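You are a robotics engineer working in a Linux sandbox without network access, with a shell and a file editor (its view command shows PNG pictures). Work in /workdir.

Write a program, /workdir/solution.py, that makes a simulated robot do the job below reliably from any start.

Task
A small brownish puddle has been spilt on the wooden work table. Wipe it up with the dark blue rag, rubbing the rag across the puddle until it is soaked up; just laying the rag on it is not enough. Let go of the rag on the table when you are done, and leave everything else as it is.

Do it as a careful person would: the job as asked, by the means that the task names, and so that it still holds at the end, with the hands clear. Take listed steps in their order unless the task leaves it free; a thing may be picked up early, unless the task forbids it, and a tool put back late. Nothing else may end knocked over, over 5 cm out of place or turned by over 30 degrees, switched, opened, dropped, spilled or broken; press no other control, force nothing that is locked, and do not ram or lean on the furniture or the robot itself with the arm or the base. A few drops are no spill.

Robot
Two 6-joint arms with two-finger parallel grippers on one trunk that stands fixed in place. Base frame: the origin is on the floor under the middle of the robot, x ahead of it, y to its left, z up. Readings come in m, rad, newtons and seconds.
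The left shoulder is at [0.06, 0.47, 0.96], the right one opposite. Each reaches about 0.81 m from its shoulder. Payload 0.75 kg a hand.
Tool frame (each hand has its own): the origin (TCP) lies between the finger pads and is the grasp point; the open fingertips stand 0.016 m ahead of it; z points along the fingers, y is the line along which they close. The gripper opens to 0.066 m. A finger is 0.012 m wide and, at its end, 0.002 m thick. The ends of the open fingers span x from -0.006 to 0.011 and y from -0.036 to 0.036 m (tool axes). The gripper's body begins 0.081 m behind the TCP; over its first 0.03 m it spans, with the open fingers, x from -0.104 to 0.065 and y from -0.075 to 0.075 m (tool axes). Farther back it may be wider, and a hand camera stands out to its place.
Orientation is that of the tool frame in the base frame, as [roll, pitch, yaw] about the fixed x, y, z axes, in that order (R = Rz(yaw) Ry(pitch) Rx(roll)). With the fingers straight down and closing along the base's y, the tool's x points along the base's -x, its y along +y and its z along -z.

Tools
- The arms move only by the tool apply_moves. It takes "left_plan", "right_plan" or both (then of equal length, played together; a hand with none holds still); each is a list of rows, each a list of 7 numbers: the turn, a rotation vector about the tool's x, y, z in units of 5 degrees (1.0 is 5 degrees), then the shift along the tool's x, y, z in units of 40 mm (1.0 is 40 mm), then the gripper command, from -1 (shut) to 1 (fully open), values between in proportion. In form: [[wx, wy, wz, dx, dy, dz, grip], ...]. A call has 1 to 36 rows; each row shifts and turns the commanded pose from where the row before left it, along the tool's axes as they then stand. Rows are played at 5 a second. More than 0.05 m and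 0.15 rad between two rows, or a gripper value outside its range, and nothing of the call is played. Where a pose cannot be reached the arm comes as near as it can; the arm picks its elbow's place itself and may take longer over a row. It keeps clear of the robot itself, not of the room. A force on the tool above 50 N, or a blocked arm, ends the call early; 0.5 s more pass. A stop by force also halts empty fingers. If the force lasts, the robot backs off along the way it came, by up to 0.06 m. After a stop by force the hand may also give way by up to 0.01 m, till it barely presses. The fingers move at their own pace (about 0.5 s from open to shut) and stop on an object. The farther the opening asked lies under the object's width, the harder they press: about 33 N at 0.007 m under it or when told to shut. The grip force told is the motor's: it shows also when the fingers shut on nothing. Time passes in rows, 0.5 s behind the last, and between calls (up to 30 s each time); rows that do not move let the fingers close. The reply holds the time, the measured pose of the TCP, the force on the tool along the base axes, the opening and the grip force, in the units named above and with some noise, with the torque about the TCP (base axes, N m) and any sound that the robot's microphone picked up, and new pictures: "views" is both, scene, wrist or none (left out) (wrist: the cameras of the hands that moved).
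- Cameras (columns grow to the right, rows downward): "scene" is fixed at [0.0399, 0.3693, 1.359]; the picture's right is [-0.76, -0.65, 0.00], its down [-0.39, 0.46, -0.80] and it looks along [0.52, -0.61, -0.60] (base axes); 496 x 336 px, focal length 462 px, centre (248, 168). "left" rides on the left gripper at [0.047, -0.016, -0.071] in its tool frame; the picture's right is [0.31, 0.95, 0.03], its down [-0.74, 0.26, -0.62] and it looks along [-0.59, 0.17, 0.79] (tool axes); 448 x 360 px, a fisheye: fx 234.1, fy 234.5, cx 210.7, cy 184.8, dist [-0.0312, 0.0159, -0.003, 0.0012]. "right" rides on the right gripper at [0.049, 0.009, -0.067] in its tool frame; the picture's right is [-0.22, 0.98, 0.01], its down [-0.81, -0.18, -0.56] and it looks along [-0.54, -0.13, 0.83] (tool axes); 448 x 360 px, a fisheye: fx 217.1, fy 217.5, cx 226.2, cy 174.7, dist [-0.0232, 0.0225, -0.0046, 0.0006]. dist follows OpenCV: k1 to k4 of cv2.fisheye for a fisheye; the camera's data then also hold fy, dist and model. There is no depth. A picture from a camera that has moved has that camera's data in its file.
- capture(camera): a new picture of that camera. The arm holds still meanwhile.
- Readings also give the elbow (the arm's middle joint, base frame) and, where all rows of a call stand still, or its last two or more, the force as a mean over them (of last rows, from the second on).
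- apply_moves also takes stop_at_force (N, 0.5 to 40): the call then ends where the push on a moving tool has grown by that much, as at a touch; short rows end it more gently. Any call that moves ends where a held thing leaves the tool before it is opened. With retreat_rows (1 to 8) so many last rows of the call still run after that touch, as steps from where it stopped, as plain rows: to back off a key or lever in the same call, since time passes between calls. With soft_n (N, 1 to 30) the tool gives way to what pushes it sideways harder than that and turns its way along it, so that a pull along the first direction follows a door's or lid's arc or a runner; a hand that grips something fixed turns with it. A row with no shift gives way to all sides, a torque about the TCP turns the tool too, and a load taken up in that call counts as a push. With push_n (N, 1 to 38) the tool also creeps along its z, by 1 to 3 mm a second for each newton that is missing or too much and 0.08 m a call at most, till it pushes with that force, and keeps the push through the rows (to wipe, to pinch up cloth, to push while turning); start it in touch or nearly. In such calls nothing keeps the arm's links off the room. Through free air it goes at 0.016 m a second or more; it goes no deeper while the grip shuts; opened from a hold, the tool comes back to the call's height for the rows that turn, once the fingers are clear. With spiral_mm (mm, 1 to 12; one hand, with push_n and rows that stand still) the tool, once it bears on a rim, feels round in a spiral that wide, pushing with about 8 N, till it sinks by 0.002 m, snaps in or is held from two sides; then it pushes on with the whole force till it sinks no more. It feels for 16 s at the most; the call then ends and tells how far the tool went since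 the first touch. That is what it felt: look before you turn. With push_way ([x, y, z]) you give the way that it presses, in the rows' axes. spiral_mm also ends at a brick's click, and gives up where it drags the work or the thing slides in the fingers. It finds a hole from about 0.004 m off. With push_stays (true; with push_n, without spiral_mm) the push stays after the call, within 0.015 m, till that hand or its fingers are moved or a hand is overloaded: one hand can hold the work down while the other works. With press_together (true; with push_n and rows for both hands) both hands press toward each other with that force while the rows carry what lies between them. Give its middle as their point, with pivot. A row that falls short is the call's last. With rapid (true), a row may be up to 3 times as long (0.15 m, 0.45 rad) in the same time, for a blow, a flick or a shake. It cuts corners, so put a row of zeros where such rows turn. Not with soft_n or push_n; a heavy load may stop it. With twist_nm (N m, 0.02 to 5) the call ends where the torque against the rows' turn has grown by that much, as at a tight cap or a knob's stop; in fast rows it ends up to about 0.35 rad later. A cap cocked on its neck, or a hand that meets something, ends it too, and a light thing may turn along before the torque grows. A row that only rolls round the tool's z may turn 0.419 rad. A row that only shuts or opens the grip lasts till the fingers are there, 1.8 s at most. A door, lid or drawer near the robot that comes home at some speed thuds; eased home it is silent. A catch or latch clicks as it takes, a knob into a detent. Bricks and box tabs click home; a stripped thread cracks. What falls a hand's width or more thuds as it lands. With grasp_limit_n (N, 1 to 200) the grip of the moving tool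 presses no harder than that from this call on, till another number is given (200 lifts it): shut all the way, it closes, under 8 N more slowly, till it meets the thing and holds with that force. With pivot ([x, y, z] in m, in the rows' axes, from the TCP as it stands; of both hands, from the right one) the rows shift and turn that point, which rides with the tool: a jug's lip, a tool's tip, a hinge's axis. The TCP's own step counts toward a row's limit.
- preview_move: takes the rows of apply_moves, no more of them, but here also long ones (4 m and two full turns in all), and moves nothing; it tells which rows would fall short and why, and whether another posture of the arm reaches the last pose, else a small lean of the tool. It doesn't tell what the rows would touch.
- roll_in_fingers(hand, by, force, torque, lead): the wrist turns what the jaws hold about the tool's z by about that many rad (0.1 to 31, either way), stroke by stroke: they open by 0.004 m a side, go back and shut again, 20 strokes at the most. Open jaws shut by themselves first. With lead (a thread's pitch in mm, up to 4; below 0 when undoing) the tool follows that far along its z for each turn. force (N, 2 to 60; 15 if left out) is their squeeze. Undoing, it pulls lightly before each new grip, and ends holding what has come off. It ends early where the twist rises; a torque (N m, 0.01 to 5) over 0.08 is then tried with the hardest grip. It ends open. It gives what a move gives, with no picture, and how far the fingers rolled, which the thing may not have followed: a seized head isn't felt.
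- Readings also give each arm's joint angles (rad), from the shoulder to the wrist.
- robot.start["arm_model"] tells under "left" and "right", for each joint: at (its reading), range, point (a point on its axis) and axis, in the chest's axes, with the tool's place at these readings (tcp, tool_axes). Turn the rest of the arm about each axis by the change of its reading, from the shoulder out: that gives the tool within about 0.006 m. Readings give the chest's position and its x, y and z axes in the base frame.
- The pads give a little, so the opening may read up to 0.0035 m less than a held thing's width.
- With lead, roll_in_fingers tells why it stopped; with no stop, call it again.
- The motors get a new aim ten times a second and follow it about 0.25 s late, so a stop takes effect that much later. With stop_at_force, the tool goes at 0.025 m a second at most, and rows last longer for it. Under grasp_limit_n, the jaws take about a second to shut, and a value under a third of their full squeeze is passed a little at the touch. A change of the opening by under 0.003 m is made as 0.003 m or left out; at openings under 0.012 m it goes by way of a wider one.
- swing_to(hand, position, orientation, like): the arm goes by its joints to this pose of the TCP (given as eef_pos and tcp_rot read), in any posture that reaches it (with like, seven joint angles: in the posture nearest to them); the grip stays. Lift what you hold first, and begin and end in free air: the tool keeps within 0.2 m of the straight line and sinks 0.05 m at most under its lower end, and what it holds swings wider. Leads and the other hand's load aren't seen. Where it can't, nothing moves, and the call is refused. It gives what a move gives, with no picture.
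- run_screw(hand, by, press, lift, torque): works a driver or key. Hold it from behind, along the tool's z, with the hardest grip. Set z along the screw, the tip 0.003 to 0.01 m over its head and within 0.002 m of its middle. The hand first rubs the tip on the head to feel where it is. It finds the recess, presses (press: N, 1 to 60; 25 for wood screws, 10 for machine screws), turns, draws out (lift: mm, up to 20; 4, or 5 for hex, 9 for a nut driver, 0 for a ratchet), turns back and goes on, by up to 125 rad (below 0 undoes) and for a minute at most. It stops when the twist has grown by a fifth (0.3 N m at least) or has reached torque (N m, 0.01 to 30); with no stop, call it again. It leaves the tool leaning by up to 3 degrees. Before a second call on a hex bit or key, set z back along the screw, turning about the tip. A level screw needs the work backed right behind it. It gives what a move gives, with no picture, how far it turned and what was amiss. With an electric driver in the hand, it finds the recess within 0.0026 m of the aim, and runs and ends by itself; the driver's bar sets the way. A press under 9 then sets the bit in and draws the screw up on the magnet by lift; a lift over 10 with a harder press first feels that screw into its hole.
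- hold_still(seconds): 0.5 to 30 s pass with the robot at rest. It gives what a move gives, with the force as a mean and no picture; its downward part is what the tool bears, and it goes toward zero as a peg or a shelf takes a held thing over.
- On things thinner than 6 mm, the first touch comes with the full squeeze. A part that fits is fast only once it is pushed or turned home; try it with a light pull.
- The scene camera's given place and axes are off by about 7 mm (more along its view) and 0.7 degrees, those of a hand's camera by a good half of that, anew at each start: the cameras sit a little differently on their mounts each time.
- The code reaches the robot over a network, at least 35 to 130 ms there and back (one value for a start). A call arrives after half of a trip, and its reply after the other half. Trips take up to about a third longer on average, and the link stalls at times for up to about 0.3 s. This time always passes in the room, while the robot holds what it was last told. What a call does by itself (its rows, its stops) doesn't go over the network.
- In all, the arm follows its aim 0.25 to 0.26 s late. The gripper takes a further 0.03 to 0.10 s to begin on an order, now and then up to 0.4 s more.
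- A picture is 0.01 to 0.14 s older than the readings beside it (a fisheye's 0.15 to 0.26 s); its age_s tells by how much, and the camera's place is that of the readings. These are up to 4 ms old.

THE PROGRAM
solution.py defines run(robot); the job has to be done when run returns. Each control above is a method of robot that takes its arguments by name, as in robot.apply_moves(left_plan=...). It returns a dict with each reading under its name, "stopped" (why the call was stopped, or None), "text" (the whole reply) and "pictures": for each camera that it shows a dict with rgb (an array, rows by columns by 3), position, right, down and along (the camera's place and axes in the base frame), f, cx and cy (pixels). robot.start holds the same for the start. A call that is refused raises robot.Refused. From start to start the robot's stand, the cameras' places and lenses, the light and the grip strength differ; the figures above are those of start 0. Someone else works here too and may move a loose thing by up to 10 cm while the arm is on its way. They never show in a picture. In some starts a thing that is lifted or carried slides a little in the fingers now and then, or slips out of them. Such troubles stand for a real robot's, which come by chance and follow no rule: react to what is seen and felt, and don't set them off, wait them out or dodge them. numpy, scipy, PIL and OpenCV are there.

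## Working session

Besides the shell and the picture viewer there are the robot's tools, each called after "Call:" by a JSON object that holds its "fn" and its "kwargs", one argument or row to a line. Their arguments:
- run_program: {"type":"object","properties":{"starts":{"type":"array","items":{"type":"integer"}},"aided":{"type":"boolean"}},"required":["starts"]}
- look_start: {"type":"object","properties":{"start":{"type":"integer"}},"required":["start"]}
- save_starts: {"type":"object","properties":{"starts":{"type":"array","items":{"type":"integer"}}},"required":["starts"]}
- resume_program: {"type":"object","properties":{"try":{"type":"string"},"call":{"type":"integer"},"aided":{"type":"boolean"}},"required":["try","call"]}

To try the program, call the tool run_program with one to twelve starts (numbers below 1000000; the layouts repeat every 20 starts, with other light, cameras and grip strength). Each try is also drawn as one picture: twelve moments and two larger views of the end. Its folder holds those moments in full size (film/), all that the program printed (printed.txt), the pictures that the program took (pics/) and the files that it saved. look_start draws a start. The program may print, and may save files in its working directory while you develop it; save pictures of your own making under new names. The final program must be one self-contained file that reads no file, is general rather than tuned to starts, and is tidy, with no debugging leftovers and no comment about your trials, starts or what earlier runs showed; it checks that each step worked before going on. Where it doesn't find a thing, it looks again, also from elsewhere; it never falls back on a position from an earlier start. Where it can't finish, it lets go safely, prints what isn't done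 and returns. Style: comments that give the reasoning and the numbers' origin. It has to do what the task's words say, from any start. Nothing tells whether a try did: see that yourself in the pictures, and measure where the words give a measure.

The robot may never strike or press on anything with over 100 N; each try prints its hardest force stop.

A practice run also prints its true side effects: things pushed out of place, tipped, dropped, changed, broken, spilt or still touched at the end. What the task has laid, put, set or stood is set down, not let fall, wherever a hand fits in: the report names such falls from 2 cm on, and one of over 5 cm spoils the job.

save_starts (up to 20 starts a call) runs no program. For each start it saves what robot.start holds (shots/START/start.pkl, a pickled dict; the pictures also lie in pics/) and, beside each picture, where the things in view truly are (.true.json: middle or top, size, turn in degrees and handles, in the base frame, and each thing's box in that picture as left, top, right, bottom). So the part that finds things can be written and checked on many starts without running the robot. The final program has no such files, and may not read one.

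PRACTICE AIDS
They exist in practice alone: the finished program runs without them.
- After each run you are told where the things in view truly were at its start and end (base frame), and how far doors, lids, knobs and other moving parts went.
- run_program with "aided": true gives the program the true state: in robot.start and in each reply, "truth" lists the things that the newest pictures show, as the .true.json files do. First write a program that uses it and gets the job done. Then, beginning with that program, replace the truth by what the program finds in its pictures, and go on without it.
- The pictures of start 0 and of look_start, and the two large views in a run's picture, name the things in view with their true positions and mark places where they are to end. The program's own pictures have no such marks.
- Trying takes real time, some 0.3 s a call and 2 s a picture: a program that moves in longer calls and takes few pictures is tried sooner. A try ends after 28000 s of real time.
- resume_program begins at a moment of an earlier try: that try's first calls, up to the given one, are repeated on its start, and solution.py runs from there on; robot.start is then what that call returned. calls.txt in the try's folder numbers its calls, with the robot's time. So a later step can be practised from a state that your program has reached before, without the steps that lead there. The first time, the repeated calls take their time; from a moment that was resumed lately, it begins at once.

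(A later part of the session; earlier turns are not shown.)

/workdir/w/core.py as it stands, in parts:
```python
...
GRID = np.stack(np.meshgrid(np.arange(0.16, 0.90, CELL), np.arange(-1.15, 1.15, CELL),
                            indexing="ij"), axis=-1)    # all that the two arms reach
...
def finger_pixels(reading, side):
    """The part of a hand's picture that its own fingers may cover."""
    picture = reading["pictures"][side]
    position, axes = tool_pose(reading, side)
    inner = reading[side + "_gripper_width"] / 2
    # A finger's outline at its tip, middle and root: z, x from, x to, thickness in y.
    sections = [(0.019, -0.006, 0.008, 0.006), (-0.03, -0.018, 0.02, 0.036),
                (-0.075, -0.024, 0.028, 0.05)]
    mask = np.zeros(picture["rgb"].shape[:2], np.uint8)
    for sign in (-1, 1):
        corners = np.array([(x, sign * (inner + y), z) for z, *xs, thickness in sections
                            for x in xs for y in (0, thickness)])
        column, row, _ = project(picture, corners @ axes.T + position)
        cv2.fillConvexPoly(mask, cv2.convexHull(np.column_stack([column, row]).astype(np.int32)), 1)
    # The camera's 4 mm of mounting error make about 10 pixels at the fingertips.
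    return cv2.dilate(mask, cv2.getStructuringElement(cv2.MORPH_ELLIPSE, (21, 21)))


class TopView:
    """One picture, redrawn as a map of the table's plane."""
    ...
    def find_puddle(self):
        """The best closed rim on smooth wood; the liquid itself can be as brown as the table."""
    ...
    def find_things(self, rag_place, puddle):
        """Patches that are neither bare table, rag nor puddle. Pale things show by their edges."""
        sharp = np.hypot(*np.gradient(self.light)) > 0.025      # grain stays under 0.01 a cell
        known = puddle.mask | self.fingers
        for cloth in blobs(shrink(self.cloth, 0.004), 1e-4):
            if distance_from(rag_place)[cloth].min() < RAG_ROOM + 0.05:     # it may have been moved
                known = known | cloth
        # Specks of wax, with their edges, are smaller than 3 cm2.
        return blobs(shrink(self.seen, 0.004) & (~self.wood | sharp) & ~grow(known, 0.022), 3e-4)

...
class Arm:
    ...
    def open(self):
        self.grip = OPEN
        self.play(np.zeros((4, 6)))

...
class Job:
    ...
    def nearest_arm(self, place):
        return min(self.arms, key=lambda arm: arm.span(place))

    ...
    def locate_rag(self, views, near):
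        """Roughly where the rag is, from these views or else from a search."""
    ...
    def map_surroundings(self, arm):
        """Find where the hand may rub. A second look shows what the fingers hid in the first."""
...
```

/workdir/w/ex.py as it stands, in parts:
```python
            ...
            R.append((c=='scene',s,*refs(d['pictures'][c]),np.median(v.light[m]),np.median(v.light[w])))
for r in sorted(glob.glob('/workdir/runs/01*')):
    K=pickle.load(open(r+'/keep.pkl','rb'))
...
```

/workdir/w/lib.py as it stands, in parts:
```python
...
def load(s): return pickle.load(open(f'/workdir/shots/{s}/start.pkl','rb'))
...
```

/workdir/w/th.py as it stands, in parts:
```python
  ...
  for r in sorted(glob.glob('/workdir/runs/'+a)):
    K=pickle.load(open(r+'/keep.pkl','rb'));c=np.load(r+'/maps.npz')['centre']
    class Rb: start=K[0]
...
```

View /workdir/w/o.png

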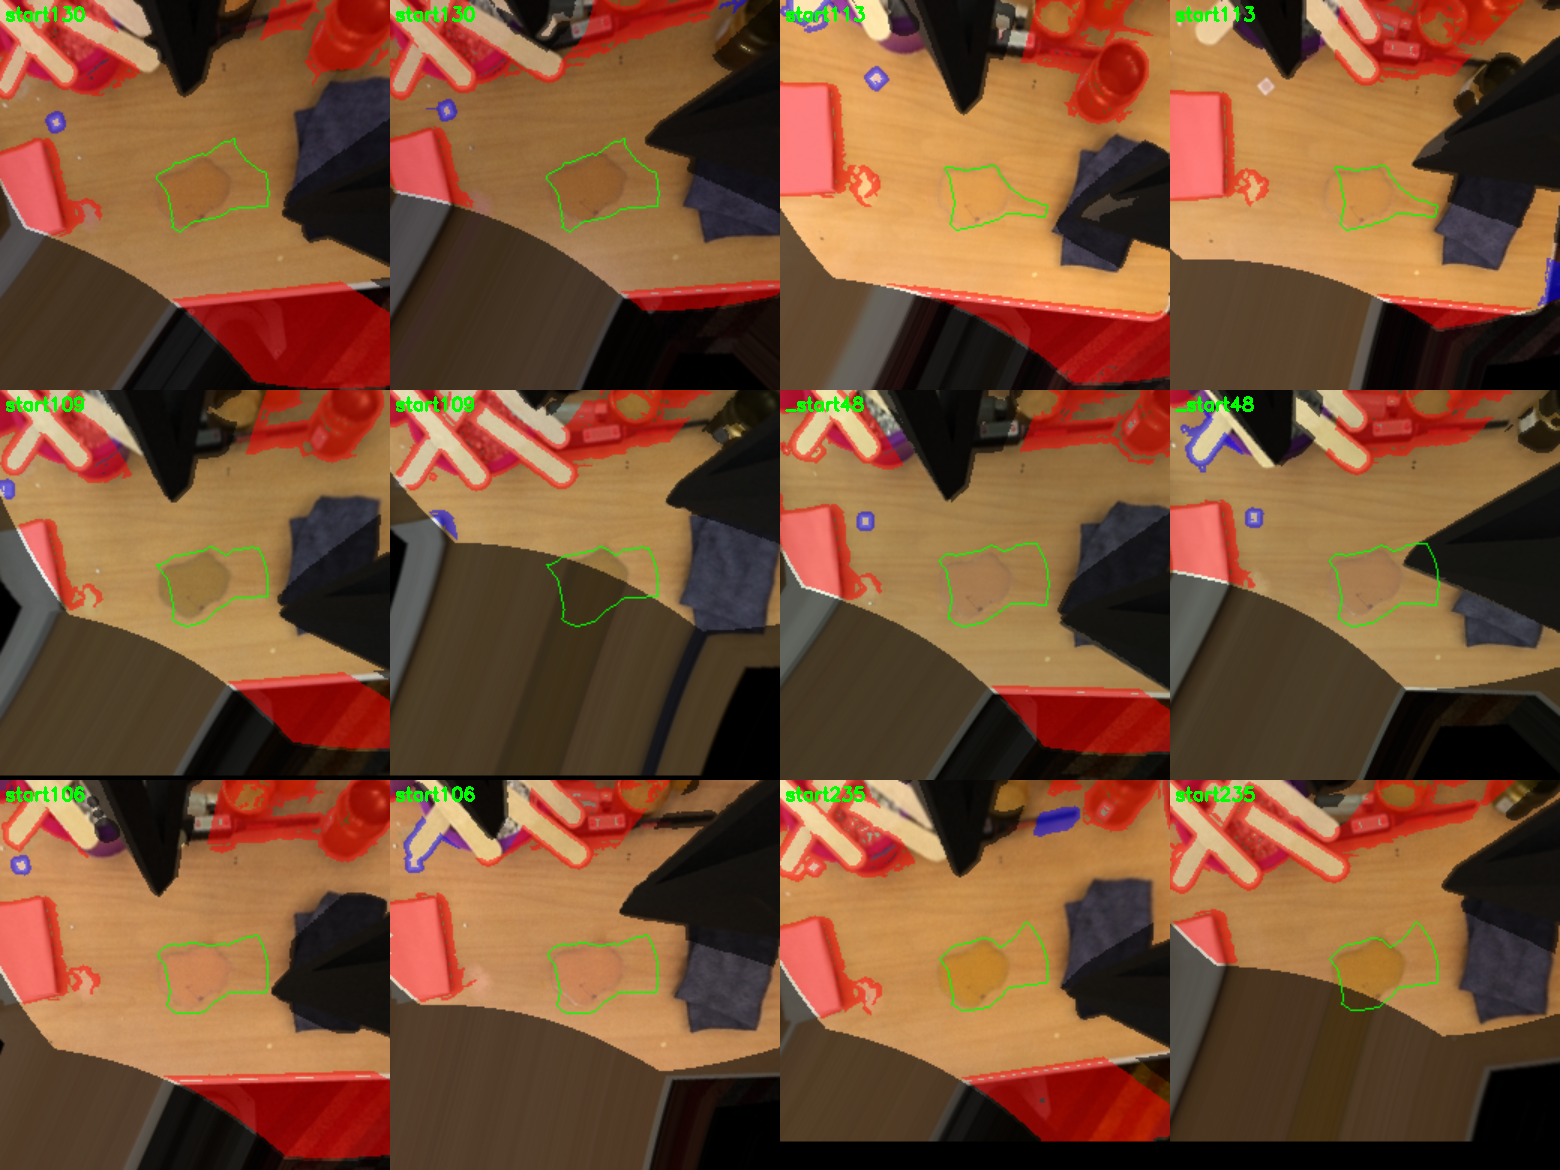

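```bash
cd /workdir/w; cat > th2.py <<'E'
import pickle,sys,glob,types,numpy as np
src=open('core.py').read()
TH=[0.025,0.035,0.045,0.055,0.07,0.09]
Ms=[]
for t in TH:
    m=types.ModuleType('m');exec(src.replace('> 0.025      # grain',f'> {t}      # grain'),m.__dict__);Ms.append(m)
C=Ms[0]
for r in sorted(glob.glob('/workdir/runs/01*')):
    K=pickle.load(open(r+'/keep.pkl','rb'));c=np.load(r+'/maps.npz')['centre']
    class Rb: start=K[0]
    home=C.Job(Rb).locate_rag([C.TopView(K[0],k,0.74) for k in ('scene','left','right')],None)
    best=None
    for i in range(1,4):
        h=list(K[i]['pictures'])[0];p=C.TopView(K[i],h,0.74).find_puddle()
        if p and (best is None or np.linalg.norm(p.centre-c)<best[0]-0.002): best=(np.linalg.norm(p.centre-c),i,h,p)
    _,i,h,p=best;out=[];rooms=[]
    for M in Ms:
        j=M.Job(Rb);j.rag_home=j.rag_place=home
        j.sightings=[p._replace(view=M.TopView(K[i],h,0.74))];v2=M.TopView(K[i+1],h,0.74);j.look_at=lambda a,b:v2
        j.map_surroundings(j.nearest_arm(p.centre));room=np.linalg.norm(j.nearest_room+p.centre-C.GRID,axis=-1)<1e-6
        d=C.GRID[room]-p.centre
        out.append(f'{room[p.mask].mean():.2f} far{(d[abs(d[:,1]-0.02)<0.01][:,0]).max()*1e3:3.0f} lf{(d[abs(d[:,0]+0.01)<0.01][:,1]).max()*1e3:3.0f}')
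    print(r[-8:],' | '.join(out))
E
python3 th2.py
```

```text
start100 1.00 far 38 lf 55 | 1.00 far 38 lf 65 | 1.00 far 38 lf 67 | 1.00 far 38 lf 69 | 1.00 far 38 lf 71 | 1.00 far 40 lf 73
start101 1.00 far 46 lf 58 | 1.00 far 46 lf 64 | 1.00 far 48 lf 66 | 1.00 far 48 lf 66 | 1.00 far 48 lf 68 | 1.00 far 48 lf 70
start102 1.00 far 39 lf 56 | 1.00 far 39 lf 58 | 1.00 far 41 lf 60 | 1.00 far 41 lf 62 | 1.00 far 41 lf 62 | 1.00 far 41 lf 64
start103 1.00 far 49 lf 57 | 1.00 far 49 lf 67 | 1.00 far 49 lf 69 | 1.00 far 49 lf 69 | 1.00 far 49 lf 71 | 1.00 far 51 lf 73
start104 1.00 far 40 lf 59 | 1.00 far 40 lf 61 | 1.00 far 40 lf 63 | 1.00 far 40 lf 63 | 1.00 far 40 lf 65 | 1.00 far 40 lf 67
start105 1.00 far 39 lf 58 | 1.00 far 39 lf 58 | 1.00 far 39 lf 68 | 1.00 far 39 lf 70 | 1.00 far 41 lf 74 | 1.00 far 41 lf 76
start106 0.93 far 40 lf 36 | 1.00 far 42 lf 60 | 1.00 far 42 lf 60 | 1.00 far 42 lf 60 | 1.00 far 42 lf 62 | 1.00 far 44 lf 64
start107 0.95 far 32 lf 69 | 0.95 far 32 lf 77 | 0.95 far 32 lf 79 | 0.95 far 32 lf 81 | 0.95 far 32 lf 81 | 0.95 far 32 lf 93
start117 0.99 far 33 lf 61 | 1.00 far 41 lf 61 | 1.00 far 41 lf 63 | 1.00 far 41 lf 65 | 1.00 far 41 lf 67 | 1.00 far 41 lf 73
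start120 1.00 far 38 lf 63 | 1.00 far 40 lf 67 | 1.00 far 40 lf 69 | 1.00 far 40 lf 71 | 1.00 far 40 lf 75 | 1.00 far 40 lf 77
start128 1.00 far 50 lf 54 | 1.00 far 58 lf 54 | 1.00 far 58 lf 54 | 1.00 far 60 lf 56 | 1.00 far 64 lf 58 | 1.00 far 64 lf 60
start109 0.91 far 40 lf 33 | 1.00 far 40 lf 57 | 1.00 far 40 lf 57 | 1.00 far 40 lf 59 | 1.00 far 40 lf 61 | 1.00 far 40 lf 61
start110 1.00 far 45 lf 57 | 1.00 far 45 lf 59 | 1.00 far 45 lf 65 | 1.00 far 45 lf 65 | 1.00 far 45 lf 67 | 1.00 far 45 lf 67
start111 1.00 far 42 lf 54 | 1.00 far 44 lf 54 | 1.00 far 44 lf 56 | 1.00 far 44 lf 56 | 1.00 far 44 lf 58 | 1.00 far 46 lf 60
start112 1.00 far 51 lf 56 | 1.00 far 61 lf 56 | 1.00 far 61 lf 58 | 1.00 far 63 lf 60 | 1.00 far 63 lf 60 | 1.00 far 71 lf 62
start113 0.90 far 36 lf 28 | 1.00 far 36 lf 54 | 1.00 far 36 lf 68 | 1.00 far 36 lf 68 | 1.00 far 36 lf 68 | 1.00 far 38 lf 74
start114 1.00 far 45 lf 62 | 1.00 far 47 lf 62 | 1.00 far 47 lf 64 | 1.00 far 47 lf 66 | 1.00 far 47 lf 68 | 1.00 far 49 lf 70
start115 1.00 far 41 lf 52 | 1.00 far 41 lf 56 | 1.00 far 41 lf 62 | 1.00 far 41 lf 64 | 1.00 far 41 lf 66 | 1.00 far 43 lf 86
start116 0.98 far 43 lf 40 | 1.00 far 43 lf 56 | 1.00 far 45 lf 56 | 1.00 far 45 lf 60 | 1.00 far 45 lf 62 | 1.00 far 45 lf 64
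start118 1.00 far 40 lf 62 | 1.00 far 40 lf 66 | 1.00 far 40 lf 68 | 1.00 far 42 lf 68 | 1.00 far 42 lf 68 | 1.00 far 42 lf 70
start119 1.00 far 42 lf 52 | 1.00 far 42 lf 54 | 1.00 far 42 lf 56 | 1.00 far 42 lf 58 | 1.00 far 42 lf 60 | 1.00 far 42 lf 62
_start48 0.91 far 42 lf 34 | 1.00 far 42 lf 60 | 1.00 far 42 lf 60 | 1.00 far 42 lf 60 | 1.00 far 42 lf 60 | 1.00 far 44 lf 60
_start57 1.00 far 47 lf 66 | 1.00 far 47 lf 66 | 1.00 far 47 lf 68 | 1.00 far 49 lf 70 | 1.00 far 49 lf 76 | 1.00 far 49 lf 80
_start16 1.00 far 45 lf 54 | 1.00 far 45 lf 54 | 1.00 far 45 lf 56 | 1.00 far 45 lf 58 | 1.00 far 45 lf 60 | 1.00 far 45 lf 64
start222 1.00 far 40 lf 74 | 1.00 far 40 lf 76 | 1.00 far 40 lf 76 | 1.00 far 40 lf 78 | 1.00 far 40 lf 78 | 1.00 far 40 lf 88
start223 1.00 far 50 lf 67 | 1.00 far 50 lf 71 | 1.00 far 52 lf 71 | 1.00 far 52 lf 73 | 1.00 far 52 lf 73 | 1.00 far 52 lf 75
start229 1.00 far 42 lf 53 | 1.00 far 42 lf 59 | 1.00 far 44 lf 59 | 1.00 far 44 lf 59 | 1.00 far 44 lf 59 | 1.00 far 44 lf 65
start235 0.96 far 42 lf 34 | 1.00 far 42 lf 52 | 1.00 far 42 lf 58 | 1.00 far 42 lf 62 | 1.00 far 42 lf 64 | 1.00 far 42 lf 66
start254 1.00 far 47 lf 63 | 1.00 far 47 lf 65 | 1.00 far 47 lf 67 | 1.00 far 47 lf 67 | 1.00 far 47 lf 69 | 1.00 far 49 lf 71
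start229 1.00 far 42 lf 53 | 1.00 far 42 lf 59 | 1.00 far 44 lf 59 | 1.00 far 44 lf 59 | 1.00 far 44 lf 59 | 1.00 far 44 lf 59
start234 1.00 far 49 lf 61 | 1.00 far 49 lf 63 | 1.00 far 49 lf 67 | 1.00 far 49 lf 69 | 1.00 far 49 lf 69 | 1.00 far 49 lf 71
_start61 0.98 far 48 lf 43 | 1.00 far 48 lf 67 | 1.00 far 48 lf 69 | 1.00 far 48 lf 71 | 1.00 far 48 lf 73 | 1.00 far 50 lf 75
_start68 1.00 far 42 lf 54 | 1.00 far 42 lf 56 | 1.00 far 42 lf 60 | 1.00 far 42 lf 62 | 1.00 far 44 lf 64 | 1.00 far 44 lf 64
start130 0.93 far 45 lf 36 | 0.99 far 45 lf 58 | 1.00 far 45 lf 58 | 1.00 far 45 lf 58 | 1.00 far 45 lf 58 | 1.00 far 45 lf 60
start143 1.00 far 42 lf 63 | 1.00 far 42 lf 65 | 1.00 far 44 lf 65 | 1.00 far 44 lf 67 | 1.00 far 44 lf 69 | 1.00 far 44 lf 71
```

```bash
cd /workdir/w; python3 - <<'E'
s=open('core.py').read()
old="        sharp = np.hypot(*np.gradient(self.light)) > 0.025      # grain stays under 0.01 a cell\n"
new="        sharp = np.hypot(*np.gradient(self.light)) > 0.05   # grain and old stains are softer\n"
assert old in s or new in s
open('core.py','w').write(s.replace(old,new))
E
grep -n "sharp = " core.py; cat core.py tail.py > ../solution.py; python3 dry.py | tail -2; cp core.py ../solution.py; python3 -m pyflakes ../solution.py 2>&1 | head; awk 'length>110' ../solution.py | wc -l; grep -n -i -E "open\(|pickle|truth|print\(" ../solution.py; for c in $(grep -oE "^[A-Z_]+ " ../solution.py); do n=$(grep -c "\b$c\b" ../solution.py); [ $n -lt 2 ] && echo unused $c; done
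```

```text
253:        sharp = np.hypot(*np.gradient(self.light)) > 0.05   # grain and old stains are softer
3.104560375213623
python3.13: No module named pyflakes
0
424:    def open(self):
622:        arm.open()
712:        print(f"Not done: {job.to_do}; {trouble}.")
716:            print(f"The hands may not be clear: {trouble}.")
```

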